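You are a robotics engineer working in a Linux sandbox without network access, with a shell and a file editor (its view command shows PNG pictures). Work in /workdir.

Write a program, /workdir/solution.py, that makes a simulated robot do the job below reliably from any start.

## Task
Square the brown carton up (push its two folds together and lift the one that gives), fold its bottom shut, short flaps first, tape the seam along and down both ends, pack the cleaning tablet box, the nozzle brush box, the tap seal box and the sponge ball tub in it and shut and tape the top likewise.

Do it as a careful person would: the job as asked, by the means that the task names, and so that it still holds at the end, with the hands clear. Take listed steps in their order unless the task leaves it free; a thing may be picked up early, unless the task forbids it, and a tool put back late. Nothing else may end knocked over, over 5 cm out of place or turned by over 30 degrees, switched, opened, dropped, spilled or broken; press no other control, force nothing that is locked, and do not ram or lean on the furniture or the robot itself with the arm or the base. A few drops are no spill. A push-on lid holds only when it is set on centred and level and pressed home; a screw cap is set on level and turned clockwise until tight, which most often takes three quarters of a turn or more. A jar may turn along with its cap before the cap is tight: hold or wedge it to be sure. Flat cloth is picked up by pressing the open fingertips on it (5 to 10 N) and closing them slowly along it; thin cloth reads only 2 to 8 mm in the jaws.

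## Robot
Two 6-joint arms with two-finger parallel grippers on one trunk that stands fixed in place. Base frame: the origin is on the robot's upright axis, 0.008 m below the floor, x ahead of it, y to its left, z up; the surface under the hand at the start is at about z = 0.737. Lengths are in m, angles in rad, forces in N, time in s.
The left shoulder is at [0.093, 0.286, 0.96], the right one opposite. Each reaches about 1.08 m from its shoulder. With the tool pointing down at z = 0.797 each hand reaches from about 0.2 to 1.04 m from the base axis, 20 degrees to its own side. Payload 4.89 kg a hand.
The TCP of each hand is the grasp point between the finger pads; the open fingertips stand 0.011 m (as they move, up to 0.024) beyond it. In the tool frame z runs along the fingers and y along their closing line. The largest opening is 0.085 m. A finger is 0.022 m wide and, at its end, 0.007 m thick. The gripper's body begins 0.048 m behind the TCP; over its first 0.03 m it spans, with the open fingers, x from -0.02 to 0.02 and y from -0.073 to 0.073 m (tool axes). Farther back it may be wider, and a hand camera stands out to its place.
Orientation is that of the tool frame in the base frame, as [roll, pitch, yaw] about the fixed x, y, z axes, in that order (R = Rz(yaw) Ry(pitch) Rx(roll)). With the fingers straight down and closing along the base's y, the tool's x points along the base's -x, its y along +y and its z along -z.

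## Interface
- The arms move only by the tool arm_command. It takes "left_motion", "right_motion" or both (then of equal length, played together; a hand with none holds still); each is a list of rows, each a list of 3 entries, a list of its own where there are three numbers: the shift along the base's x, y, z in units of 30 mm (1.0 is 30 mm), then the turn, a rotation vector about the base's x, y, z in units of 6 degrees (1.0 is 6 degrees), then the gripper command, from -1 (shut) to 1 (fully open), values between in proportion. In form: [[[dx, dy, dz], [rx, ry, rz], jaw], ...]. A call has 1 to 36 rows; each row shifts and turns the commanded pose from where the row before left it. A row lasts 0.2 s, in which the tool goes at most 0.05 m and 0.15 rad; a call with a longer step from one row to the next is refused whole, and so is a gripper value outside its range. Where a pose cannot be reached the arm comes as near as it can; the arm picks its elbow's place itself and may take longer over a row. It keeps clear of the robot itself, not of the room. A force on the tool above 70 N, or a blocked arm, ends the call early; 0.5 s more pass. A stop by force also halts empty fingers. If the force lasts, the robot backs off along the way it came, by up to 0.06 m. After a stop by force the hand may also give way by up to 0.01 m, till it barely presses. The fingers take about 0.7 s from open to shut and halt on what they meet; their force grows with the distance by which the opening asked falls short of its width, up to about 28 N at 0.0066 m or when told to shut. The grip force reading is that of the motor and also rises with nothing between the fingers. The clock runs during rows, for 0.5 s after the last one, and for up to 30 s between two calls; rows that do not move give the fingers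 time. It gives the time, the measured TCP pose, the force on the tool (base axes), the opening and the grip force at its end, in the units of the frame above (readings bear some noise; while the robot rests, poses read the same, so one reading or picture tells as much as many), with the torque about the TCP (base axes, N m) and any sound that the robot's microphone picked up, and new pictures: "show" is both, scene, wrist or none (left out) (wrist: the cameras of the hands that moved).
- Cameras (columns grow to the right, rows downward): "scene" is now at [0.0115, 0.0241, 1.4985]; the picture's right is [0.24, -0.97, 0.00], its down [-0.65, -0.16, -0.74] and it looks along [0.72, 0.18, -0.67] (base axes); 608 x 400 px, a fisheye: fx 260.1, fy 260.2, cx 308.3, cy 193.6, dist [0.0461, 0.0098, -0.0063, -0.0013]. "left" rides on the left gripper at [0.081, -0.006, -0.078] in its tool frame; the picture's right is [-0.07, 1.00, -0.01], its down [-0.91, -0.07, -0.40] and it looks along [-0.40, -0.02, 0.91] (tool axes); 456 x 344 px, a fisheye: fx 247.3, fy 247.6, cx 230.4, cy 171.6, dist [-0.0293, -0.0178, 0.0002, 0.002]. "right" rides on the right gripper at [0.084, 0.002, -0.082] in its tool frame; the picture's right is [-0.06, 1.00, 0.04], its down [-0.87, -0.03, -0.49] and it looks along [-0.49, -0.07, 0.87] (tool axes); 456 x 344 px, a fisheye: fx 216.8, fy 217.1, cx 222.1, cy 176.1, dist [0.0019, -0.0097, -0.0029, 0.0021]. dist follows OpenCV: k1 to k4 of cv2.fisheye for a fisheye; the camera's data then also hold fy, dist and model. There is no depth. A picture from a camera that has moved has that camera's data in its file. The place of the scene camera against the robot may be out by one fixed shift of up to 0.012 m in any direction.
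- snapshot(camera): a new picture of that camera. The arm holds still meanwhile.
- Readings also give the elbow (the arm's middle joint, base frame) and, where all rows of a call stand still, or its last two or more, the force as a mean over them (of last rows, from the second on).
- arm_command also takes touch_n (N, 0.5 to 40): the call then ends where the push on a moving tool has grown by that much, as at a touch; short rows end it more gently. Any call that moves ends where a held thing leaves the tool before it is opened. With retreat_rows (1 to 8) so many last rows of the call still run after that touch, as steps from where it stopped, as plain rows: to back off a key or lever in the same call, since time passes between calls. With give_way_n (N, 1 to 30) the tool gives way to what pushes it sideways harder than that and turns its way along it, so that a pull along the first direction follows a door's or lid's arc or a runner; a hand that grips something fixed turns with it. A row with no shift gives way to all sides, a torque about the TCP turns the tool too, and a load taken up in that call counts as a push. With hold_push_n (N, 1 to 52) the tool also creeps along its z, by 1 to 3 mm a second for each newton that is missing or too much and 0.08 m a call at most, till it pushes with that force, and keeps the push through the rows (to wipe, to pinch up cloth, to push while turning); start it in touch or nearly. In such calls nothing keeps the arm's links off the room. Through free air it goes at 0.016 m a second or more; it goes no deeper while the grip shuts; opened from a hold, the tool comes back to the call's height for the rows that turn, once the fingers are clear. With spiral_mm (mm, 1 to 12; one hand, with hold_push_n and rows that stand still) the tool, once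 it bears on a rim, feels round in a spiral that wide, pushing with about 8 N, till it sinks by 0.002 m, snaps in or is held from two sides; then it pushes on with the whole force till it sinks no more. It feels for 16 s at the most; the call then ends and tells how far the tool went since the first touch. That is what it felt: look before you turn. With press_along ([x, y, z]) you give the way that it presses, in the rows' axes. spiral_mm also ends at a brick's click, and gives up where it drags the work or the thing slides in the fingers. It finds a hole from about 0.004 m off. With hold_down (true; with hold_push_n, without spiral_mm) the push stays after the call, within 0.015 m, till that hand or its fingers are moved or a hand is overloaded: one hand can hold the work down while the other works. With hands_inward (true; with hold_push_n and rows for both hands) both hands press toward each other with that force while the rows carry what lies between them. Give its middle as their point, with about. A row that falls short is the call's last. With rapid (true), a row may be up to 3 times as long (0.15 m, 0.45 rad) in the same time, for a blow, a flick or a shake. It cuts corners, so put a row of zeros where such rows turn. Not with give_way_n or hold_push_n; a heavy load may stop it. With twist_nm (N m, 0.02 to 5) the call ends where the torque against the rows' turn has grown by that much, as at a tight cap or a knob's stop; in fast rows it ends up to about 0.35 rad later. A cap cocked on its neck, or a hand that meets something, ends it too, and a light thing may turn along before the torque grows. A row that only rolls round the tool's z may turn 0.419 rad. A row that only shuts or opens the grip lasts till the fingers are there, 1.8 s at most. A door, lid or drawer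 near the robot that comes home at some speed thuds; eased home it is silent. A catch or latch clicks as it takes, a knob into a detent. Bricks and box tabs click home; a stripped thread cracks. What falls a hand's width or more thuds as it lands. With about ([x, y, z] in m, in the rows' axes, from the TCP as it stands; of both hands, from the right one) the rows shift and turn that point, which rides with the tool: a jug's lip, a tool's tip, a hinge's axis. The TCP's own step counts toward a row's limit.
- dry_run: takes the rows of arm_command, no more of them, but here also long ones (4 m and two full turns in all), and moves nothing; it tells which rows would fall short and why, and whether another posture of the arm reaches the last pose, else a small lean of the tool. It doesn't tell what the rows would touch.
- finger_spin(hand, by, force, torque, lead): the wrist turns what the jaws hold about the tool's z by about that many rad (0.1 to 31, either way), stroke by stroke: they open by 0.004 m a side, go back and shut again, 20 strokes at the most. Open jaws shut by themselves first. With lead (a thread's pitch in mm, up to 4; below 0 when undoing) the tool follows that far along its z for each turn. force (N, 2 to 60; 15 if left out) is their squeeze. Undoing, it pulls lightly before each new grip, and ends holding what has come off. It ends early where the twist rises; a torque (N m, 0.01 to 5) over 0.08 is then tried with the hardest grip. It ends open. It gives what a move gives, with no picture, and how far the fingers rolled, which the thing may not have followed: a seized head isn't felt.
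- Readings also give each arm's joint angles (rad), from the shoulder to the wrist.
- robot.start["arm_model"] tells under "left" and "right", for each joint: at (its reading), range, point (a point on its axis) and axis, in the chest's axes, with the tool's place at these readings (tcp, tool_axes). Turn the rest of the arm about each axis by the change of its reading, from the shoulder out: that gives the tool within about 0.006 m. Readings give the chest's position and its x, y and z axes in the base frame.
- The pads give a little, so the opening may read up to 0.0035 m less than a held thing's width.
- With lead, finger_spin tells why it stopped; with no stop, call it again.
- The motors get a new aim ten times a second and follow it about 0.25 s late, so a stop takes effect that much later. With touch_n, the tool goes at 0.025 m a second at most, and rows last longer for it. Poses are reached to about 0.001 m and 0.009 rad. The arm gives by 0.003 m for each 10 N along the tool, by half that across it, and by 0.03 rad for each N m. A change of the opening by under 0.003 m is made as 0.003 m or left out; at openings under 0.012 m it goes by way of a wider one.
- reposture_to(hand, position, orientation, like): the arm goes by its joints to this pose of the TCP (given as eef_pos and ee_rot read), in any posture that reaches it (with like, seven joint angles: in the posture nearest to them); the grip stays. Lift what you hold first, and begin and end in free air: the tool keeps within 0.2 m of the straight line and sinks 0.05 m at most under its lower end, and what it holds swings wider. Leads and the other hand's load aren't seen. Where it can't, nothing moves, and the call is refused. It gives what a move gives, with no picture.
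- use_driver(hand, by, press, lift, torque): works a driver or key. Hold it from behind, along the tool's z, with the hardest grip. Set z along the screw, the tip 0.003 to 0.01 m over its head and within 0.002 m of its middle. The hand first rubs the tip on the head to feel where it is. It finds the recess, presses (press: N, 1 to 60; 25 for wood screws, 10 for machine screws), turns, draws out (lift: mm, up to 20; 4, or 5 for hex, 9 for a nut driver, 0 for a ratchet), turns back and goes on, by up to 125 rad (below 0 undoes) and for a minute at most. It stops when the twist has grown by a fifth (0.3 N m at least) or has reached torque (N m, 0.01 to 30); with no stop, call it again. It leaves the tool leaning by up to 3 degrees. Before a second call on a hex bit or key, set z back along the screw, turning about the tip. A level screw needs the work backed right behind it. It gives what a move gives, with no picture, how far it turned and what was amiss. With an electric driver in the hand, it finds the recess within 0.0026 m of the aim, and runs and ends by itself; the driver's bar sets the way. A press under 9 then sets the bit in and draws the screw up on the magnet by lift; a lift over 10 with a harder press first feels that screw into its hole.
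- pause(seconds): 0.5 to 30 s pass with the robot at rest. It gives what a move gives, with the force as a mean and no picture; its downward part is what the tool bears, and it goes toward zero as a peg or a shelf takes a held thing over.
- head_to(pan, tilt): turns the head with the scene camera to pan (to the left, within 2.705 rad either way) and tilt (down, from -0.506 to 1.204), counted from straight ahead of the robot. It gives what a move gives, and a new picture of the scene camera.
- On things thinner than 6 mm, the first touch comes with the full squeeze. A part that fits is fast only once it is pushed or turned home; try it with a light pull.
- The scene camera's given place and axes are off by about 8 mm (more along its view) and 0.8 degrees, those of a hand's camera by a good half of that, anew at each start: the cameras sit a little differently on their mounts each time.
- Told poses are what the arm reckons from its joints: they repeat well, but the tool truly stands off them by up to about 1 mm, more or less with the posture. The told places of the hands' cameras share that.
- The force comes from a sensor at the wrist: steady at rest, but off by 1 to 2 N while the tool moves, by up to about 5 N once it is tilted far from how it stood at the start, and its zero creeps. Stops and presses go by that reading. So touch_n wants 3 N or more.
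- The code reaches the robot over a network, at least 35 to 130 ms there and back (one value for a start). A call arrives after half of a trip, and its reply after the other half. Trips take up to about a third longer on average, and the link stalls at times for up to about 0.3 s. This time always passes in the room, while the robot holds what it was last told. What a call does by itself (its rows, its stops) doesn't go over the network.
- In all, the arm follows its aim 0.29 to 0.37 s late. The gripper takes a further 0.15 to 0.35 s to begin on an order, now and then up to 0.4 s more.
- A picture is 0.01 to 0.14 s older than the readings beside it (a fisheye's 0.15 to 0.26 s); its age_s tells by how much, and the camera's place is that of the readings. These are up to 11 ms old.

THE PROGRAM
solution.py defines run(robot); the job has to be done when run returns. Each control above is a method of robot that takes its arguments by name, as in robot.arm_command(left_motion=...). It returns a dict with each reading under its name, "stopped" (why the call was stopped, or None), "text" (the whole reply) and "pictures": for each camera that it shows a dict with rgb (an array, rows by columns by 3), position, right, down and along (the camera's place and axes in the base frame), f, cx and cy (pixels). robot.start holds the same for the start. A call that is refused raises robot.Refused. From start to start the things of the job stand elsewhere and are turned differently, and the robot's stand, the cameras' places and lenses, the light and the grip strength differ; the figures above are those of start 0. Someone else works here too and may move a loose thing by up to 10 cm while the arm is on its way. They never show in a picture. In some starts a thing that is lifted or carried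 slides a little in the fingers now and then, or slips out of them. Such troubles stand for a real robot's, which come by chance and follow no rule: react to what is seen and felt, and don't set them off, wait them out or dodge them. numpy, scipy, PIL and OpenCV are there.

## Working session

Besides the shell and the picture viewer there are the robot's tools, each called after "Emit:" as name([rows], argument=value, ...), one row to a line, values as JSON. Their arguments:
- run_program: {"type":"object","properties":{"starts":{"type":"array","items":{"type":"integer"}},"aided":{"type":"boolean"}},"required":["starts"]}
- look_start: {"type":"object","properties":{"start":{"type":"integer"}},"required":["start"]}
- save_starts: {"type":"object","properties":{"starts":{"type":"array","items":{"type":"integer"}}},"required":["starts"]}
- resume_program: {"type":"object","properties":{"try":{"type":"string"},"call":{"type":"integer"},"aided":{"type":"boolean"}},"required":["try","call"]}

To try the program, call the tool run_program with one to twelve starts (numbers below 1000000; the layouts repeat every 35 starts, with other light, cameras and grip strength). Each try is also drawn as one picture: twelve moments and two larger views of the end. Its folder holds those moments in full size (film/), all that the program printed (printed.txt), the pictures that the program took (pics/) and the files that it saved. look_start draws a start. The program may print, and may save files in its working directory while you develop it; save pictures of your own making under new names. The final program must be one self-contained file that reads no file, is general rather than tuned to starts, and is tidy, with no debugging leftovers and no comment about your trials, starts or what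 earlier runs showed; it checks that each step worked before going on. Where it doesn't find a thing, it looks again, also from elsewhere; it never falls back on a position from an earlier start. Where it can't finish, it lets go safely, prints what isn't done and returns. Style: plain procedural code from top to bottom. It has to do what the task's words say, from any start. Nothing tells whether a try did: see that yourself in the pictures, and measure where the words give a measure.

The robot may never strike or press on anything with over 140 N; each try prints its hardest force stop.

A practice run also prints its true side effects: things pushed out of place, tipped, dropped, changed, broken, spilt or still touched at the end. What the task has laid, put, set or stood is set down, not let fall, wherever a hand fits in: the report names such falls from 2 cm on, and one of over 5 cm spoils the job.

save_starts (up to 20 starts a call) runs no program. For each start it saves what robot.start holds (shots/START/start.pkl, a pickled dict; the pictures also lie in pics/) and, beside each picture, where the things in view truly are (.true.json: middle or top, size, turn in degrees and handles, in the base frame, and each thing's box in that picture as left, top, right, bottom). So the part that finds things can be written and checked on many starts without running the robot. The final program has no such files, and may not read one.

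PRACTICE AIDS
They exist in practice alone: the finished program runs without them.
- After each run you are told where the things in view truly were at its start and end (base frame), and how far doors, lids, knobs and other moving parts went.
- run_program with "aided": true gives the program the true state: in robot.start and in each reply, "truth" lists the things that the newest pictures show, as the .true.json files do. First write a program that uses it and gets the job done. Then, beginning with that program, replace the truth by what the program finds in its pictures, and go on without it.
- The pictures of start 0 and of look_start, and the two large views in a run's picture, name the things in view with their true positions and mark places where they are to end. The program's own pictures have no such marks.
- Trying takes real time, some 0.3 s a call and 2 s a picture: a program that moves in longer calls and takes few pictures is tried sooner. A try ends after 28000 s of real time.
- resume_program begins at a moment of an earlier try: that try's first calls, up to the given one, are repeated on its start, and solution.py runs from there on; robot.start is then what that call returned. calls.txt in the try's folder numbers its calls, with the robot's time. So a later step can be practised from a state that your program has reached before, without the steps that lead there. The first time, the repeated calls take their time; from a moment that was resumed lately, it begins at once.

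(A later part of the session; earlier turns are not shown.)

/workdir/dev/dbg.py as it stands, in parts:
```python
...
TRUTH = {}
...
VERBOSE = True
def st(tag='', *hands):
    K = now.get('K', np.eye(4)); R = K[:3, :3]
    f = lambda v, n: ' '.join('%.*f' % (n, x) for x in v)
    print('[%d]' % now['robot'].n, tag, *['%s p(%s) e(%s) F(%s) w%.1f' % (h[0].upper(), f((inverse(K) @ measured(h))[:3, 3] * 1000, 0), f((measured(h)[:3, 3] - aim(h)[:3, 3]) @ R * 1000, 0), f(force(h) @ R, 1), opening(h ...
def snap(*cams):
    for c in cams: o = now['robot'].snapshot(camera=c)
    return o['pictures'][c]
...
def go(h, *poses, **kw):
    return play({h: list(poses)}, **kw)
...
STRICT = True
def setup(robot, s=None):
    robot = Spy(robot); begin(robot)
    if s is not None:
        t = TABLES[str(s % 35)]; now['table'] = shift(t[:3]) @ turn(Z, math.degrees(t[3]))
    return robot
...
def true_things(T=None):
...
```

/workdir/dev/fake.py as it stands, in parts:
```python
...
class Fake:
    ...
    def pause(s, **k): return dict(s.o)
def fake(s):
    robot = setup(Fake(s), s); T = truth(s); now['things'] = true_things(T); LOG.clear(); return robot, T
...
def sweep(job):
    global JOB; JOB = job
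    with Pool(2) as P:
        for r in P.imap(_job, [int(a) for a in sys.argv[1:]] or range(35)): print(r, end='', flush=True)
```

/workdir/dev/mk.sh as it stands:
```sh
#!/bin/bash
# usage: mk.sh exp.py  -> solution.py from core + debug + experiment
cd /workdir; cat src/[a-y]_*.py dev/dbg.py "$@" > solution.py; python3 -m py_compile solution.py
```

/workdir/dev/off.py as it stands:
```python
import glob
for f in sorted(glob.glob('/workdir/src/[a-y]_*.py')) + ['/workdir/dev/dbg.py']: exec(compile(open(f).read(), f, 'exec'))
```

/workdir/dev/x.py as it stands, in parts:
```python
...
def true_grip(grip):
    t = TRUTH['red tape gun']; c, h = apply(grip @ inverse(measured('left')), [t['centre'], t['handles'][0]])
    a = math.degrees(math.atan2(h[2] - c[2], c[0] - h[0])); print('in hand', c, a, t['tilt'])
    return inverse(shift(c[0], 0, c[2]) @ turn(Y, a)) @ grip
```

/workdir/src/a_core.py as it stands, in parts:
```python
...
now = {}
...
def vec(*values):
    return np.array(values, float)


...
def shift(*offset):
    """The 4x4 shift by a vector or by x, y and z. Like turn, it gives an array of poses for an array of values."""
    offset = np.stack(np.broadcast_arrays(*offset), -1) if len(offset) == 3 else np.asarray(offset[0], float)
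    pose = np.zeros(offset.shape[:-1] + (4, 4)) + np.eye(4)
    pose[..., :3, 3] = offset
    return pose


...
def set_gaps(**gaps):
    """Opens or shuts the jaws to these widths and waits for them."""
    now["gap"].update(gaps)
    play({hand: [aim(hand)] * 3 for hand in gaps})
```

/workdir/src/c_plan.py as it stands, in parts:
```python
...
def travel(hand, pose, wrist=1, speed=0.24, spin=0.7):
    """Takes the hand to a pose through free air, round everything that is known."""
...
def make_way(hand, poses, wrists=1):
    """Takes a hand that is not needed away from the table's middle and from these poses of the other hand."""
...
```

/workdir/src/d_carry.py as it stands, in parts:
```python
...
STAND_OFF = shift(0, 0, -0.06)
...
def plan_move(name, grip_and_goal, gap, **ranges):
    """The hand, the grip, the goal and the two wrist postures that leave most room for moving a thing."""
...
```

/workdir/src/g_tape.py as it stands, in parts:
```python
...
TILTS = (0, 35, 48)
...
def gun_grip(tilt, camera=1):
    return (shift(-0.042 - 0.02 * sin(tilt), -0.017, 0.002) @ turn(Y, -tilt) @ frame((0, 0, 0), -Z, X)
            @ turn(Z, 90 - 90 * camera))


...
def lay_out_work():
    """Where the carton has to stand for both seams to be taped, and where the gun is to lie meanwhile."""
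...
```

Emit:
resume_program(try="048_start22", call=73, aided=true)

```text
start 22: the program crashed; ended at 287 s after 16 calls; force stops 0; side effects: parcel back bottom is still touched; parcel gun is still touched; picture: runs/050_start22/film.png
truly, at the start (base frame, m): brown carton middle [0.558, -0.098, 0.73], turned -117.0 degrees; cleaning tablet box middle [0.842, 0.036, 0.745], turned 64.0 degrees; brown carton inside top [0.518, -0.078, 0.807], turned -117.0 degrees; nozzle brush box middle [0.618, 0.096, 0.742], turned 154.0 degrees; tap seal box middle [0.765, 0.122, 0.742], turned 70.0 degrees; sponge ball tub middle [0.654, 0.258, 0.745], turned -111.0 degrees; brown carton back top flap middle [0.569, -0.272, 0.739], turned to 0.0 degrees (shut 90.0, open 0.0); brown carton front top flap middle [0.637, -0.138, 0.73], turned to 0.0 degrees (shut 90.0, open 0.0); brown carton left top flap middle [0.65, -0.105, 0.737], turned to 0.0 degrees (shut 90.0, open 0.0); brown carton back wall middle [0.49, -0.232, 0.739], turned to 178.0 degrees (shut 90.0, open 0.0); brown carton left wall middle [0.574, -0.067, 0.737], turned to 2.0 degrees (shut 90.0, open 0.0); brown carton back bottom flap middle [0.411, -0.192, 0.739], turned to 0.0 degrees (shut 90.0, open 0.0); brown carton front bottom flap middle [0.479, -0.058, 0.73], turned to 0.0 degrees (shut 90.0, open 0.0); brown carton left bottom flap middle [0.498, -0.028, 0.737], turned to 0.0 degrees (shut 90.0, open 0.0); carton leaflet middle [0.908, -0.309, 0.861], turned -123.0 degrees; red tape gun middle [0.48, -0.425, 0.757], turned -30.0 degrees
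truly, at the end (base frame, m): brown carton middle [0.504, -0.086, 0.855], turned 174.0 degrees; cleaning tablet box middle [0.842, 0.036, 0.745], turned 64.0 degrees; brown carton inside top [0.496, -0.162, 0.899], turned 174.0 degrees; nozzle brush box middle [0.618, 0.096, 0.742], turned 154.0 degrees; tap seal box middle [0.765, 0.122, 0.742], turned 70.0 degrees; brown carton back bottom flap middle [0.486, -0.2, 0.905], turned to 90.3 degrees (shut 90.0, open 0.0); brown carton back wall middle [0.482, -0.238, 0.855], turned to 92.3 degrees (shut 90.0, open 0.0); red tape gun middle [0.654, -0.177, 1.058], turned 173.0 degrees; brown carton right bottom flap middle [0.419, -0.155, 0.901], turned to 90.3 degrees (shut 90.0, open 0.0); brown carton left bottom flap middle [0.566, -0.168, 0.901], turned to 90.2 degrees (shut 90.0, open 0.0); brown carton front bottom flap middle [0.5, -0.124, 0.905], turned to 90.3 degrees (shut 90.0, open 0.0); brown carton right wall middle [0.382, -0.15, 0.855], turned to 87.7 degrees (shut 90.0, open 0.0); brown carton back top flap middle [0.482, -0.237, 0.766], turned to 1.4 degrees (shut 90.0, open 0.0); brown carton right top flap middle [0.382, -0.15, 0.77], turned to 0.0 degrees (shut 90.0, open 0.0); carton leaflet middle [0.908, -0.309, 0.861], turned -123.0 degrees
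truly, parts that move: brown carton back top flap turns from 90 (shut) to 0 (open) degrees: 0 at the start, 0 to 1.4 on the way, 1.4 at the end; brown carton front top flap turns from 90 (shut) to 0 (open) degrees: 0 at the start, 0 to 0 on the way, 0 at the end; brown carton left top flap turns from 90 (shut) to 0 (open) degrees: 0 at the start, 0 to 0 on the way, 0 at the end; brown carton back wall turns from 90 (shut) to 0 (open) degrees: 178 at the start, 92.3 to 178 on the way, 92.3 at the end; brown carton left wall turns from 90 (shut) to 0 (open) degrees: 2 at the start, 2 to 87.7 on the way, 87.7 at the end; brown carton back bottom flap turns from 90 (shut) to 0 (open) degrees: 0 at the start, 0 to 90.3 on the way, 90.3 at the end; brown carton front bottom flap turns from 90 (shut) to 0 (open) degrees: 0 at the start, 0 to 90.3 on the way, 90.3 at the end; brown carton left bottom flap turns from 90 (shut) to 0 (open) degrees: 0 at the start, 0 to 90.2 on the way, 90.2 at the end
in hand [ 0.003   0.001  -0.0027] 9.95386919469986 100
[2] hold R p(-51 -1 16) e(-0 -1 5) F(0.6 -0.6 14.9) w72.5
  [3] ['heard: rip']
[4]  L p(154 4 145) e(2 -0 -1) F(6.2 0.5 -5.4) w22.1 R p(-51 -1 16) e(-0 -1 5) F(0.1 -0.7 14.2) w72.5
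      gun (array([-1.,  1., -0.]), 90) box [  0.   0. -53.] 0.1 [90.3, 90.3]
  [5] ['heard: rip, rip']
[6]  L p(106 4 205) e(0 -1 3) F(2.8 0.7 2.4) w22.1 R p(-51 -1 16) e(-0 -1 5) F(0.3 -0.8 14.7) w72.5
      gun (array([-0.,  1., -0.]), 90) box [  0.   0. -53.] 0.1 [90.3, 90.3]
  [8] STOP stopped in row 1 (right hand): the held thing left the tool; the commanded pose is now the measured one
      bB=90 fB=90 lB=90 rB=90 rT=0 bW=92 lW=88 rW=88
[12] side L p(106 4 206) e(1 0 0) F(1.3 -0.6 -5.5) w22.1 R p(2 68 25) e(-0 0 7) F(5.1 -0.1 21.4) w0.0
  [13] ['heard: rip, rip, rip, rip']
[14]  L p(-165 4 193) e(0 -1 1) F(3.2 0.9 0.8) w22.1 R p(2 69 25) e(-0 0 7) F(4.6 -0.2 22.1) w0.0
      gun (array([-0.,  1., -1.]), 89) box [ -0.   1. -53.] 0.1 [90.3, 90.3]
  [15] model: ['left reach -0.013', 'left lim -0.004']
  [15] ['left hand out of reach, approached as far as the arm can: row 6 (row 6: joint 3 at its end (1 is at the shoulder); short by 0.006 m and 0.017 rad)', 'heard: rip']
Traceback (most recent call last):
  File "solution.py", line 1015, in run
    g(*along[:4]); g(*along[4:7]); g(along[7]); snap('left')
                   ~^^^^^^^^^^^^^
  File "solution.py", line 1008, in g
    play(dict(left=[p @ grip for p in P]), speed=speed, **k); snap('scene'); st()
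    ~~~~^^^^^^^^^^^^^^^^^^^^^^^^^^^^^^^^^^^^^^^^^^^^^^^^^^^^
  File "solution.py", line 891, in play
    if (why and 'touch_n' not in kw and 'held thing' not in why or 'leant' in now['reading']['text']) and STRICT: snap('scene'); raise RuntimeError('stop')
                                                                                                                                 ^^^^^^^^^^^^^^^^^^^^^^^^^^
RuntimeError: stop
```

```bash
cd /workdir && cat > dev/e9.py <<'E'
def run(robot):
    global VERBOSE
    robot = setup(robot, 22); now['things'] = true_things(); h = 'right'
    G = now['things']['gun'][0]; now['gap'][h] = .05
    travel(h, G @ gun_grip(0) @ STAND_OFF)
    for tilt, dz, dx in ((0, 0, 0), (0, -.008, 0), (0, 0, .008), (20, 0, 0), (20, -.008, 0)):
        G = true_things()['gun'][0]; g = shift(dx, 0, dz) @ gun_grip(tilt)
        go(h, G @ g @ STAND_OFF, G @ g, speed=.08); set_gaps(right=0); out = [now['reading']['right_finger_force']]
        go(h, shift(0, 0, .07) @ G @ g, speed=.1); snap('right'); t = TRUTH['red tape gun']; out += [t['tilt'], round(t['centre'][2] - G[2, 3], 3)]
        robot.pause(seconds=8); snap('right'); t = TRUTH['red tape gun']; out += [t['tilt'], round(t['centre'][2] - G[2, 3], 3)]
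        print(tilt, dz, dx, out, np.round(vec(*now['reading']['right_ft_torque']) @ G[:3, :3], 2))
        go(h, G @ g, speed=.05); set_gaps(right=.05); snap('right')
E
dev/mk.sh dev/x.py dev/e9.py
```

```text
(no output)
```

Emit:
run_program(starts=[22,57,92], aided=true)

```text
start 22: the program ran to its end; ended at 103 s after 46 calls; force stops 0; side effects: none; picture: runs/051_start22/film.png
truly, at the start (base frame, m): brown carton middle [0.558, -0.098, 0.73], turned -117.0 degrees; cleaning tablet box middle [0.842, 0.036, 0.745], turned 64.0 degrees; brown carton inside top [0.518, -0.078, 0.807], turned -117.0 degrees; nozzle brush box middle [0.618, 0.096, 0.742], turned 154.0 degrees; tap seal box middle [0.765, 0.122, 0.742], turned 70.0 degrees; sponge ball tub middle [0.654, 0.258, 0.745], turned -111.0 degrees; brown carton back top flap middle [0.569, -0.272, 0.739], turned to 0.0 degrees (shut 90.0, open 0.0); brown carton front top flap middle [0.637, -0.138, 0.73], turned to 0.0 degrees (shut 90.0, open 0.0); brown carton left top flap middle [0.65, -0.105, 0.737], turned to 0.0 degrees (shut 90.0, open 0.0); brown carton back wall middle [0.49, -0.232, 0.739], turned to 178.0 degrees (shut 90.0, open 0.0); brown carton left wall middle [0.574, -0.067, 0.737], turned to 2.0 degrees (shut 90.0, open 0.0); brown carton back bottom flap middle [0.411, -0.192, 0.739], turned to 0.0 degrees (shut 90.0, open 0.0); brown carton front bottom flap middle [0.479, -0.058, 0.73], turned to 0.0 degrees (shut 90.0, open 0.0); brown carton left bottom flap middle [0.498, -0.028, 0.737], turned to 0.0 degrees (shut 90.0, open 0.0); carton leaflet middle [0.908, -0.309, 0.861], turned -123.0 degrees; red tape gun middle [0.48, -0.425,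 0.757], turned -30.0 degrees
truly, at the end (base frame, m): brown carton middle [0.558, -0.098, 0.73], turned -117.0 degrees; cleaning tablet box middle [0.842, 0.036, 0.745], turned 64.0 degrees; brown carton inside top [0.518, -0.078, 0.807], turned -117.0 degrees; nozzle brush box middle [0.618, 0.096, 0.742], turned 154.0 degrees; tap seal box middle [0.765, 0.122, 0.742], turned 70.0 degrees; sponge ball tub middle [0.654, 0.258, 0.745], turned -111.0 degrees; red tape gun middle [0.482, -0.426, 0.757], turned -31.0 degrees; brown carton right wall middle [0.474, -0.263, 0.733], turned to 2.0 degrees (shut 90.0, open 0.0); brown carton right top flap middle [0.55, -0.301, 0.733], turned to -0.0 degrees (shut 90.0, open 0.0); brown carton back wall middle [0.49, -0.232, 0.739], turned to 178.0 degrees (shut 90.0, open 0.0); brown carton right bottom flap middle [0.399, -0.225, 0.733], turned to -0.0 degrees (shut 90.0, open 0.0); brown carton back top flap middle [0.569, -0.272, 0.739], turned to 0.0 degrees (shut 90.0, open 0.0); brown carton back bottom flap middle [0.411, -0.192, 0.739], turned to 0.0 degrees (shut 90.0, open 0.0); brown carton front top flap middle [0.637, -0.138, 0.73], turned to 0.0 degrees (shut 90.0, open 0.0); brown carton front bottom flap middle [0.479, -0.058, 0.73], turned to 0.0 degrees (shut 90.0, open 0.0); brown carton left wall middle [0.574, -0.067, 0.737], turned to 2.0 degrees (shut 90.0, open 0.0)
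truly, parts that move: brown carton back top flap turns from 90 (shut) to 0 (open) degrees: 0 at the start, 0 to 0 on the way, 0 at the end; brown carton front top flap turns from 90 (shut) to 0 (open) degrees: 0 at the start, 0 to 0 on the way, 0 at the end; brown carton left top flap turns from 90 (shut) to 0 (open) degrees: 0 at the start, 0 to 0 on the way, 0 at the end; brown carton back wall turns from 90 (shut) to 0 (open) degrees: 178 at the start, 178 to 178 on the way, 178 at the end; brown carton left wall turns from 90 (shut) to 0 (open) degrees: 2 at the start, 2 to 2 on the way, 2 at the end; brown carton back bottom flap turns from 90 (shut) to 0 (open) degrees: 0 at the start, 0 to 0 on the way, 0 at the end; brown carton front bottom flap turns from 90 (shut) to 0 (open) degrees: 0 at the start, 0 to 0 on the way, 0 at the end; brown carton left bottom flap turns from 90 (shut) to 0 (open) degrees: 0 at the start, 0 to 0 on the way, 0 at the end
0 0 0 [37.4, 1, np.float64(0.07), 2, np.float64(0.069)] [-0.12  0.29  0.  ]
0 -0.008 0 [38.0, 2, np.float64(0.064), 3, np.float64(0.063)] [-0.07  0.25 -0.01]
0 0 0.008 [37.3, 0, np.float64(0.07), 0, np.float64(0.07)] [-0.11  0.19  0.  ]
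  [29] model: ['right lim -0.002']
  [30] model: ['right lim 0.001']
  [31] model: ['right lim 0.001']
20 0 0 [37.8, 18, np.float64(0.059), 18, np.float64(0.058)] [-0.11  0.2  -0.03]
  [35] model: ['right lim 0.001']
  [36] model: ['right lim 0.001']
  [38] model: ['right lim -0.002']
  [39] model: ['right lim 0.001']
  [40] model: ['right lim 0.001']
20 -0.008 0 [36.8, 14, np.float64(0.057), 14, np.float64(0.057)] [-0.13  0.24 -0.03]
  [44] model: ['right lim 0.001']
  [45] model: ['right lim 0.001']

start 57: the program ran to its end; ended at 103 s after 46 calls; force stops 0; side effects: none; picture: runs/051_start57/film.png
truly, at the start (base frame, m): brown carton middle [0.558, -0.098, 0.73], turned -117.0 degrees; cleaning tablet box middle [0.842, 0.036, 0.745], turned 64.0 degrees; brown carton inside top [0.518, -0.078, 0.807], turned -117.0 degrees; nozzle brush box middle [0.618, 0.096, 0.742], turned 154.0 degrees; tap seal box middle [0.765, 0.122, 0.742], turned 70.0 degrees; sponge ball tub middle [0.654, 0.258, 0.745], turned -111.0 degrees; brown carton back top flap middle [0.569, -0.272, 0.739], turned to 0.0 degrees (shut 90.0, open 0.0); brown carton back wall middle [0.49, -0.232, 0.739], turned to 178.0 degrees (shut 90.0, open 0.0); brown carton front top flap middle [0.637, -0.138, 0.73], turned to 0.0 degrees (shut 90.0, open 0.0); brown carton left top flap middle [0.65, -0.105, 0.737], turned to 0.0 degrees (shut 90.0, open 0.0); brown carton left wall middle [0.574, -0.067, 0.737], turned to 2.0 degrees (shut 90.0, open 0.0); brown carton back bottom flap middle [0.411, -0.192, 0.739], turned to 0.0 degrees (shut 90.0, open 0.0); brown carton front bottom flap middle [0.479, -0.058, 0.73], turned to 0.0 degrees (shut 90.0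, open 0.0); brown carton left bottom flap middle [0.498, -0.028, 0.737], turned to 0.0 degrees (shut 90.0, open 0.0); red tape gun middle [0.48, -0.425, 0.757], turned -30.0 degrees; carton leaflet middle [0.908, -0.309, 0.861], turned -123.0 degrees
truly, at the end (base frame, m): brown carton middle [0.558, -0.098, 0.73], turned -117.0 degrees; cleaning tablet box middle [0.842, 0.036, 0.745], turned 64.0 degrees; brown carton inside top [0.518, -0.078, 0.807], turned -117.0 degrees; nozzle brush box middle [0.618, 0.096, 0.742], turned 154.0 degrees; tap seal box middle [0.765, 0.122, 0.742], turned 70.0 degrees; sponge ball tub middle [0.654, 0.258, 0.745], turned -111.0 degrees; red tape gun middle [0.481, -0.428, 0.757], turned -30.0 degrees; brown carton right wall middle [0.474, -0.263, 0.733], turned to 2.0 degrees (shut 90.0, open 0.0); brown carton right top flap middle [0.55, -0.301, 0.733], turned to -0.0 degrees (shut 90.0, open 0.0); brown carton back wall middle [0.49, -0.232, 0.739], turned to 178.0 degrees (shut 90.0, open 0.0); brown carton right bottom flap middle [0.399, -0.225, 0.733], turned to -0.0 degrees (shut 90.0, open 0.0); brown carton back top flap middle [0.569, -0.272, 0.739], turned to 0.0 degrees (shut 90.0, open 0.0); brown carton back bottom flap middle [0.411, -0.192, 0.739], turned to 0.0 degrees (shut 90.0, open 0.0); brown carton front top flap middle [0.637, -0.138, 0.73], turned to 0.0 degrees (shut 90.0, open 0.0); brown carton front bottom flap middle [0.479, -0.058, 0.73], turned to 0.0 degrees (shut 90.0, open 0.0); brown carton left wall middle [0.574, -0.067, 0.737], turned to 2.0 degrees (shut 90.0, open 0.0)
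truly, parts that move: brown carton back top flap turns from 90 (shut) to 0 (open) degrees: 0 at the start, 0 to 0 on the way, 0 at the end; brown carton back wall turns from 90 (shut) to 0 (open) degrees: 178 at the start, 178 to 178 on the way, 178 at the end; brown carton front top flap turns from 90 (shut) to 0 (open) degrees: 0 at the start, 0 to 0 on the way, 0 at the end; brown carton left top flap turns from 90 (shut) to 0 (open) degrees: 0 at the start, 0 to 0 on the way, 0 at the end; brown carton left wall turns from 90 (shut) to 0 (open) degrees: 2 at the start, 2 to 2 on the way, 2 at the end; brown carton back bottom flap turns from 90 (shut) to 0 (open) degrees: 0 at the start, 0 to 0 on the way, 0 at the end; brown carton front bottom flap turns from 90 (shut) to 0 (open) degrees: 0 at the start, 0 to 0 on the way, 0 at the end; brown carton left bottom flap turns from 90 (shut) to 0 (open) degrees: 0 at the start, 0 to 0 on the way, 0 at the end
0 0 0 [28.7, 1, np.float64(0.07), 1, np.float64(0.069)] [-0.06  0.34  0.  ]
0 -0.008 0 [29.2, 3, np.float64(0.063), 5, np.float64(0.062)] [-0.02  0.33 -0.01]
0 0 0.008 [28.6, 0, np.float64(0.07), 0, np.float64(0.07)] [-0.05  0.33  0.  ]
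  [29] model: ['right lim -0.003']
  [30] model: ['right lim 0.000']
  [31] model: ['right lim 0.000']
20 0 0 [28.7, 20, np.float64(0.057), 19, np.float64(0.057)] [-0.08  0.56  0.01]
  [35] model: ['right lim 0.000']
  [36] model: ['right lim 0.000']
  [38] model: ['right lim -0.003']
  [39] model: ['right lim 0.000']
  [40] model: ['right lim 0.000']
20 -0.008 0 [28.7, 15, np.float64(0.056), 15, np.float64(0.056)] [-0.1   0.58  0.  ]
  [44] model: ['right lim 0.000']
  [45] model: ['right lim 0.000']

start 92: the program ran to its end; ended at 105 s after 46 calls; force stops 0; side effects: none; picture: runs/051_start92/film.png
truly, at the start (base frame, m): brown carton middle [0.558, -0.098, 0.73], turned -117.0 degrees; cleaning tablet box middle [0.842, 0.036, 0.745], turned 64.0 degrees; brown carton inside top [0.518, -0.078, 0.807], turned -117.0 degrees; nozzle brush box middle [0.618, 0.095, 0.742], turned 154.0 degrees; tap seal box middle [0.765, 0.122, 0.742], turned 70.0 degrees; sponge ball tub middle [0.654, 0.258, 0.745], turned -111.0 degrees; brown carton back top flap middle [0.569, -0.272, 0.739], turned to 0.0 degrees (shut 90.0, open 0.0); brown carton front top flap middle [0.637, -0.138, 0.73], turned to 0.0 degrees (shut 90.0, open 0.0); brown carton back wall middle [0.49, -0.232, 0.739], turned to 178.0 degrees (shut 90.0, open 0.0); brown carton left top flap middle [0.65, -0.105, 0.737], turned to 0.0 degrees (shut 90.0, open 0.0); brown carton left wall middle [0.574, -0.067, 0.737], turned to 2.0 degrees (shut 90.0, open 0.0); carton leaflet middle [0.908, -0.309, 0.861], turned -123.0 degrees; red tape gun middle [0.479, -0.425, 0.757], turned -30.0 degrees; brown carton back bottom flap middle [0.411, -0.192, 0.739], turned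 to 0.0 degrees (shut 90.0, open 0.0); brown carton front bottom flap middle [0.479, -0.058, 0.73], turned to 0.0 degrees (shut 90.0, open 0.0); brown carton left bottom flap middle [0.498, -0.028, 0.737], turned to 0.0 degrees (shut 90.0, open 0.0)
truly, at the end (base frame, m): brown carton middle [0.558, -0.098, 0.73], turned -117.0 degrees; cleaning tablet box middle [0.842, 0.036, 0.745], turned 64.0 degrees; brown carton inside top [0.518, -0.078, 0.807], turned -117.0 degrees; nozzle brush box middle [0.618, 0.095, 0.742], turned 154.0 degrees; tap seal box middle [0.765, 0.122, 0.742], turned 70.0 degrees; sponge ball tub middle [0.654, 0.258, 0.745], turned -111.0 degrees; red tape gun middle [0.485, -0.427, 0.757], turned -30.0 degrees; brown carton right wall middle [0.474, -0.263, 0.733], turned to 2.0 degrees (shut 90.0, open 0.0); brown carton right top flap middle [0.55, -0.302, 0.733], turned to -0.0 degrees (shut 90.0, open 0.0); brown carton back wall middle [0.49, -0.232, 0.739], turned to 178.0 degrees (shut 90.0, open 0.0); brown carton right bottom flap middle [0.399, -0.225, 0.733], turned to -0.0 degrees (shut 90.0, open 0.0); brown carton back top flap middle [0.569, -0.272, 0.739], turned to 0.0 degrees (shut 90.0, open 0.0); brown carton back bottom flap middle [0.411, -0.192, 0.739], turned to 0.0 degrees (shut 90.0, open 0.0); brown carton front top flap middle [0.637, -0.138, 0.73], turned to 0.0 degrees (shut 90.0, open 0.0); brown carton front bottom flap middle [0.479, -0.058, 0.73], turned to 0.0 degrees (shut 90.0, open 0.0); brown carton left wall middle [0.574, -0.067, 0.737], turned to 2.0 degrees (shut 90.0, open 0.0)
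truly, parts that move: brown carton back top flap turns from 90 (shut) to 0 (open) degrees: 0 at the start, 0 to 0 on the way, 0 at the end; brown carton front top flap turns from 90 (shut) to 0 (open) degrees: 0 at the start, 0 to 0 on the way, 0 at the end; brown carton back wall turns from 90 (shut) to 0 (open) degrees: 178 at the start, 178 to 178 on the way, 178 at the end; brown carton left top flap turns from 90 (shut) to 0 (open) degrees: 0 at the start, 0 to 0 on the way, 0 at the end; brown carton left wall turns from 90 (shut) to 0 (open) degrees: 2 at the start, 2 to 2 on the way, 2 at the end; brown carton back bottom flap turns from 90 (shut) to 0 (open) degrees: 0 at the start, 0 to 0 on the way, 0 at the end; brown carton front bottom flap turns from 90 (shut) to 0 (open) degrees: 0 at the start, 0 to 0 on the way, 0 at the end; brown carton left bottom flap turns from 90 (shut) to 0 (open) degrees: 0 at the start, 0 to 0 on the way, 0 at the end
0 0 0 [20.3, 23, np.float64(0.054), 23, np.float64(0.054)] [-0.1  -0.05  0.01]
0 -0.008 0 [20.1, 21, np.float64(0.05), 21, np.float64(0.05)] [-0.08 -0.07  0.  ]
0 0 0.008 [19.8, 23, np.float64(0.056), 24, np.float64(0.056)] [-0.18  0.03  0.  ]
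  [29] model: ['right lim -0.001']
  [30] model: ['right lim 0.001']
  [31] model: ['right lim 0.001']
20 0 0 [20.0, 19, np.float64(0.058), 19, np.float64(0.057)] [-0.07  0.2   0.02]
  [35] model: ['right lim 0.001']
  [36] model: ['right lim 0.001']
  [38] model: ['right lim -0.002']
  [39] model: ['right lim 0.001']
  [40] model: ['right lim 0.001']
20 -0.008 0 [20.2, 15, np.float64(0.056), 15, np.float64(0.056)] [-0.19  0.12 -0.04]
  [44] model: ['right lim 0.001']
  [45] model: ['right lim 0.001']
```

```bash
cd /workdir
cat > dev/e9.py <<'E'
def run(robot):
    robot = setup(robot, 22); now['things'] = true_things(); h = 'left'
    G = now['things']['gun'][0]; now['gap'][h] = .05
    make_way('right', [G @ gun_grip(40) @ STAND_OFF])
    travel(h, G @ gun_grip(40) @ STAND_OFF)
    for tilt, dz, dx in ((48, 0, 0), (40, 0, 0), (40, -.003, .005), (54, 0, 0)):
        G = true_things()['gun'][0]; g = shift(dx, 0, dz) @ gun_grip(tilt)
        go(h, G @ g @ STAND_OFF, G @ g, speed=.08); st('', h); set_gaps(left=0); out = [now['reading']['left_finger_force']]
        go(h, shift(0, 0, .12) @ G @ g, speed=.1); snap(h); true_grip(g)
        robot.pause(seconds=8); snap(h); true_grip(g)
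        print(tilt, dz, dx, out)
        go(h, G @ g, speed=.05); set_gaps(left=.05); snap(h)
E
dev/mk.sh dev/x.py dev/e9.py
cat > dev/t7.py <<'E'
exec(open('/workdir/dev/fake.py').read())
QUIET=.028; STRICT=False; TILTS=(52,53,54)
def job(robot,T,s):
    S,rest=lay_out_work()
sweep(job)
E
export OMP_NUM_THREADS=1 OPENBLAS_NUM_THREADS=1; time python3 dev/t7.py 22 0 5 10 13 29 19 3 11 18 30 14
```

```text
22 34 17 (4s)
  plan lay the gun ready 0.017 (0s) x=0.06 y=0.09 yaw=-18 wrist=-1 | 0l.room=0.018@0 0l.shoulder=0.019@1 0l.work=0.017@1
 0 11 40 (4s)
  plan work on the carton 0.012 (4s) x=0.11 y=0.30 tilt=52 yaw=-122 ahead=-0.04 ahead=-12 aside=0.08 aside=45 aside=35 aside=119 | 0b.arms=0.012@2 2b.arms=0.012@2 3l.joints=0.016@6
 5 40 40 (4s)
10 40 40 (4s)
13 40 40 (4s)
29 40 40 (4s)
19 39 38 (4s)
 3 22 40 (4s)
  plan work on the carton 0.023 (4s) x=0.11 y=0.30 tilt=53 yaw=-124 ahead=-0.06 ahead=-10 aside=0.06 aside=-42 aside=22 aside=81 | 0b.arms=0.023@2 1b.arms=0.023@3 2r.reach=0.023@0 2b.arms=0.023@2 3l.reach=0.024@6 3b.arms=0.023@3
11 40 40 (4s)
18 40 40 (4s)
30 40 40 (4s)
14 40 40 (4s)
real	0m24.702s
user	0m41.469s
sys	0m6.122s
```

Emit:
run_program(starts=[92], aided=true)

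```text
start 92: the program ran to its end; ended at 97 s after 39 calls; force stops 0; side effects: none; picture: runs/052_start92/film.png
truly, at the start (base frame, m): brown carton middle [0.558, -0.098, 0.73], turned -117.0 degrees; cleaning tablet box middle [0.842, 0.036, 0.745], turned 64.0 degrees; brown carton inside top [0.518, -0.078, 0.807], turned -117.0 degrees; nozzle brush box middle [0.618, 0.095, 0.742], turned 154.0 degrees; tap seal box middle [0.765, 0.122, 0.742], turned 70.0 degrees; sponge ball tub middle [0.654, 0.258, 0.745], turned -111.0 degrees; brown carton back top flap middle [0.569, -0.272, 0.739], turned to 0.0 degrees (shut 90.0, open 0.0); brown carton front top flap middle [0.637, -0.138, 0.73], turned to 0.0 degrees (shut 90.0, open 0.0); brown carton back wall middle [0.49, -0.232, 0.739], turned to 178.0 degrees (shut 90.0, open 0.0); brown carton left top flap middle [0.65, -0.105, 0.737], turned to 0.0 degrees (shut 90.0, open 0.0); brown carton left wall middle [0.574, -0.067, 0.737], turned to 2.0 degrees (shut 90.0, open 0.0); carton leaflet middle [0.908, -0.309, 0.861], turned -123.0 degrees; red tape gun middle [0.479, -0.425, 0.757], turned -30.0 degrees; brown carton back bottom flap middle [0.411, -0.192, 0.739], turned to 0.0 degrees (shut 90.0, open 0.0); brown carton front bottom flap middle [0.479, -0.058, 0.73], turned to 0.0 degrees (shut 90.0, open 0.0); brown carton left bottom flap middle [0.498, -0.028, 0.737], turned to 0.0 degrees (shut 90.0, open 0.0)
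truly, at the end (base frame, m): cleaning tablet box middle [0.842, 0.036, 0.745], turned 64.0 degrees; brown carton inside top [0.518, -0.078, 0.807], turned -117.0 degrees; nozzle brush box middle [0.618, 0.095, 0.742], turned 154.0 degrees; tap seal box middle [0.765, 0.122, 0.742], turned 70.0 degrees; sponge ball tub middle [0.654, 0.258, 0.745], turned -111.0 degrees; red tape gun middle [0.484, -0.426, 0.757], turned -31.0 degrees; brown carton right wall middle [0.474, -0.263, 0.733], turned to 2.0 degrees (shut 90.0, open 0.0); brown carton right top flap middle [0.55, -0.302, 0.733], turned to -0.0 degrees (shut 90.0, open 0.0); brown carton back wall middle [0.49, -0.232, 0.739], turned to 178.0 degrees (shut 90.0, open 0.0); brown carton back top flap middle [0.569, -0.272, 0.739], turned to 0.0 degrees (shut 90.0, open 0.0); brown carton back bottom flap middle [0.411, -0.192, 0.739], turned to 0.0 degrees (shut 90.0, open 0.0); brown carton front top flap middle [0.637, -0.138, 0.73], turned to 0.0 degrees (shut 90.0, open 0.0); brown carton front bottom flap middle [0.479, -0.058, 0.73], turned to 0.0 degrees (shut 90.0, open 0.0); brown carton left wall middle [0.574, -0.067, 0.737], turned to 2.0 degrees (shut 90.0, open 0.0); brown carton left top flap middle [0.65, -0.105, 0.737], turned to 0.0 degrees (shut 90.0, open 0.0); brown carton left bottom flap middle [0.498, -0.028, 0.737], turned to 0.0 degrees (shut 90.0, open 0.0)
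truly, parts that move: brown carton back top flap turns from 90 (shut) to 0 (open) degrees: 0 at the start, 0 to 0 on the way, 0 at the end; brown carton front top flap turns from 90 (shut) to 0 (open) degrees: 0 at the start, 0 to 0 on the way, 0 at the end; brown carton back wall turns from 90 (shut) to 0 (open) degrees: 178 at the start, 178 to 178 on the way, 178 at the end; brown carton left top flap turns from 90 (shut) to 0 (open) degrees: 0 at the start, 0 to 0 on the way, 0 at the end; brown carton left wall turns from 90 (shut) to 0 (open) degrees: 2 at the start, 2 to 2 on the way, 2 at the end; brown carton back bottom flap turns from 90 (shut) to 0 (open) degrees: 0 at the start, 0 to 0 on the way, 0 at the end; brown carton front bottom flap turns from 90 (shut) to 0 (open) degrees: 0 at the start, 0 to 0 on the way, 0 at the end; brown carton left bottom flap turns from 90 (shut) to 0 (open) degrees: 0 at the start, 0 to 0 on the way, 0 at the end
[4]  L p(421 -411 759) e(-0 0 -0) F(-1.1 0.8 -0.5) w50.3
in hand [0.0009 0.001  0.0004] 0.39889517515945544 0
in hand [0.0009 0.001  0.0004] -0.21109358598012135 0
48 0 0 [19.3]
[13]  L p(424 -412 760) e(-0 -0 0) F(-0.4 0.3 -0.3) w50.0
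in hand [ 0.0003  0.0004 -0.0046] 6.52112386378357 6
in hand [ 0.0003  0.0004 -0.0046] 6.52112386378357 6
40 0 0 [19.8]
[22]  L p(429 -414 756) e(0 -0 -0) F(-0.6 0.1 -0.7) w49.6
in hand [ 0.      0.0009 -0.0017] 2.7599183850978726 3
in hand [ 0.      0.0009 -0.0017] 2.7599183850978726 3
40 -0.003 0.005 [20.2]
  [31] model: ['left body 0.007']
[31]  L p(422 -408 760) e(0 0 1) F(-1.6 0.5 1.1) w50.0
in hand [0.0034 0.0004 0.0001] 0.2695810829820985 0
in hand [0.0034 0.0004 0.0001] 0.2695810829820985 1
54 0 0 [18.9]
```

```bash
cd /workdir
cat > dev/t7.py <<'E'
exec(open('/workdir/dev/fake.py').read())
QUIET=.027; STRICT=False; TILTS=(43.9,44,44.1); NEED=-1
def job(robot,T,s):
    S,rest=lay_out_work()
    plan_move("gun", lambda tilt: (gun_grip(tilt), rest), 0.05, tilt=TILTS)
sweep(job)
E
export OMP_NUM_THREADS=1 OPENBLAS_NUM_THREADS=1; time python3 dev/t7.py
```

```text
 0 25 40 40 (4s)
  plan work on the carton 0.025 (4s) x=0.11 y=0.30 tilt=44 yaw=-127 ahead=-0.04 ahead=-11 aside=0.08 aside=33 aside=35 aside=90 | 0b.arms=0.026@2 2r.reach=0.025@0 2b.arms=0.026@2 3l.reach=0.030@7
 1 40 35 -20 (4s)
  plan move the gun -0.020 (0s) side=1 first=-1 last=-1 tilt=44 | 0l.shoulder=-0.095@0 0l.reach=-0.040@0 2r.reach=-0.014@0 2r.joints=-0.020@0
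 2 40 40 40 40 (4s)
 3 32 40 40 40 (4s)
 4 40 40 29 40 (4s)
 5 40 40 40 40 (4s)
 6 36 40 40 (4s)
 7 35 40 40 40 (4s)
 8 40 40 40 40 (4s)
 9 38 40 -23 (4s)
  plan move the gun -0.024 (0s) side=1 first=-1 last=1 tilt=44 | 0l.shoulder=-0.110@0 0l.reach=-0.020@0 2r.reach=-0.024@0 2r.joints=-0.016@0
10 30 40 40 40 (4s)
11 40 40 24 40 (4s)
  plan move the gun 0.024 (0s) side=-1 first=1 last=1 tilt=44 | 0l.shoulder=0.024@0 2r.room=0.005@1 2r.joints=-0.011@0
  [1] model: ['right part 0.001']
12 40 40 40 40 (4s)
13 40 40 -3 40 (4s)
  plan move the gun -0.004 (0s) side=-1 first=1 last=1 tilt=44 | 0l.shoulder=-0.004@0 2r.room=-0.002@1 2r.joints=-0.023@0
14 40 39 40 40 (4s)
15 26 40 -47 40 (4s)
  plan work on the carton 0.026 (4s) x=0.11 y=0.38 tilt=44 yaw=-100 ahead=-0.04 ahead=-24 aside=-0.01 aside=-1 aside=20 aside=81 | 1r.room=0.026@0 1b.arms=0.027@2 3r.room=0.027@0 3b.arms=0.027@2
  plan move the gun -0.047 (0s) side=1 first=-1 last=1 tilt=44 | 0l.shoulder=-0.045@0 0l.reach=-0.063@1 0l.leaps=-0.840@1 2r.room=-0.047@1
16 39 40 40 (4s)
17 40 40 40 40 (4s)
18 40 40 40 40 (4s)
19 40 40 -26 40 (4s)
  plan move the gun -0.026 (0s) side=-1 first=1 last=1 tilt=44 | 0l.room=-0.026@0 0l.shoulder=-0.026@0 2r.room=-0.116@0 2r.joints=-0.041@0
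  [1] model: ['right part -0.004']
20 38 40 24 40 (5s)
  plan move the gun 0.025 (0s) side=-1 first=1 last=1 tilt=44 | 0l.shoulder=0.025@0 2r.room=0.006@1 2r.joints=-0.008@0
21 34 40 40 40 (4s)
22 40 20 40 40 (5s)
  plan lay the gun ready 0.021 (0s) x=0.12 y=0.09 yaw=-22 wrist=1 | 0l.room=0.021@1 0l.work=0.024@1 0l.joints=0.021@1
23 40 40 40 (4s)
24 40 40 40 40 (4s)
25 32 40 40 40 (5s)
26 40 40 40 (4s)
27 40 37 37 40 (4s)
28 36 40 40 40 (4s)
29 40 40 40 40 (4s)
30 40 40 33 40 (4s)
31 40 40 40 40 (5s)
32 32 40 1 40 (4s)
  plan move the gun 0.001 (0s) side=-1 first=1 last=1 tilt=44 | 0l.shoulder=0.001@0 2r.room=-0.038@1 2r.joints=-0.017@0
33 40 35 40 40 (4s)
34 40 40 27 40 (4s)
real	1m16.886s
user	2m7.259s
sys	0m18.273s
```

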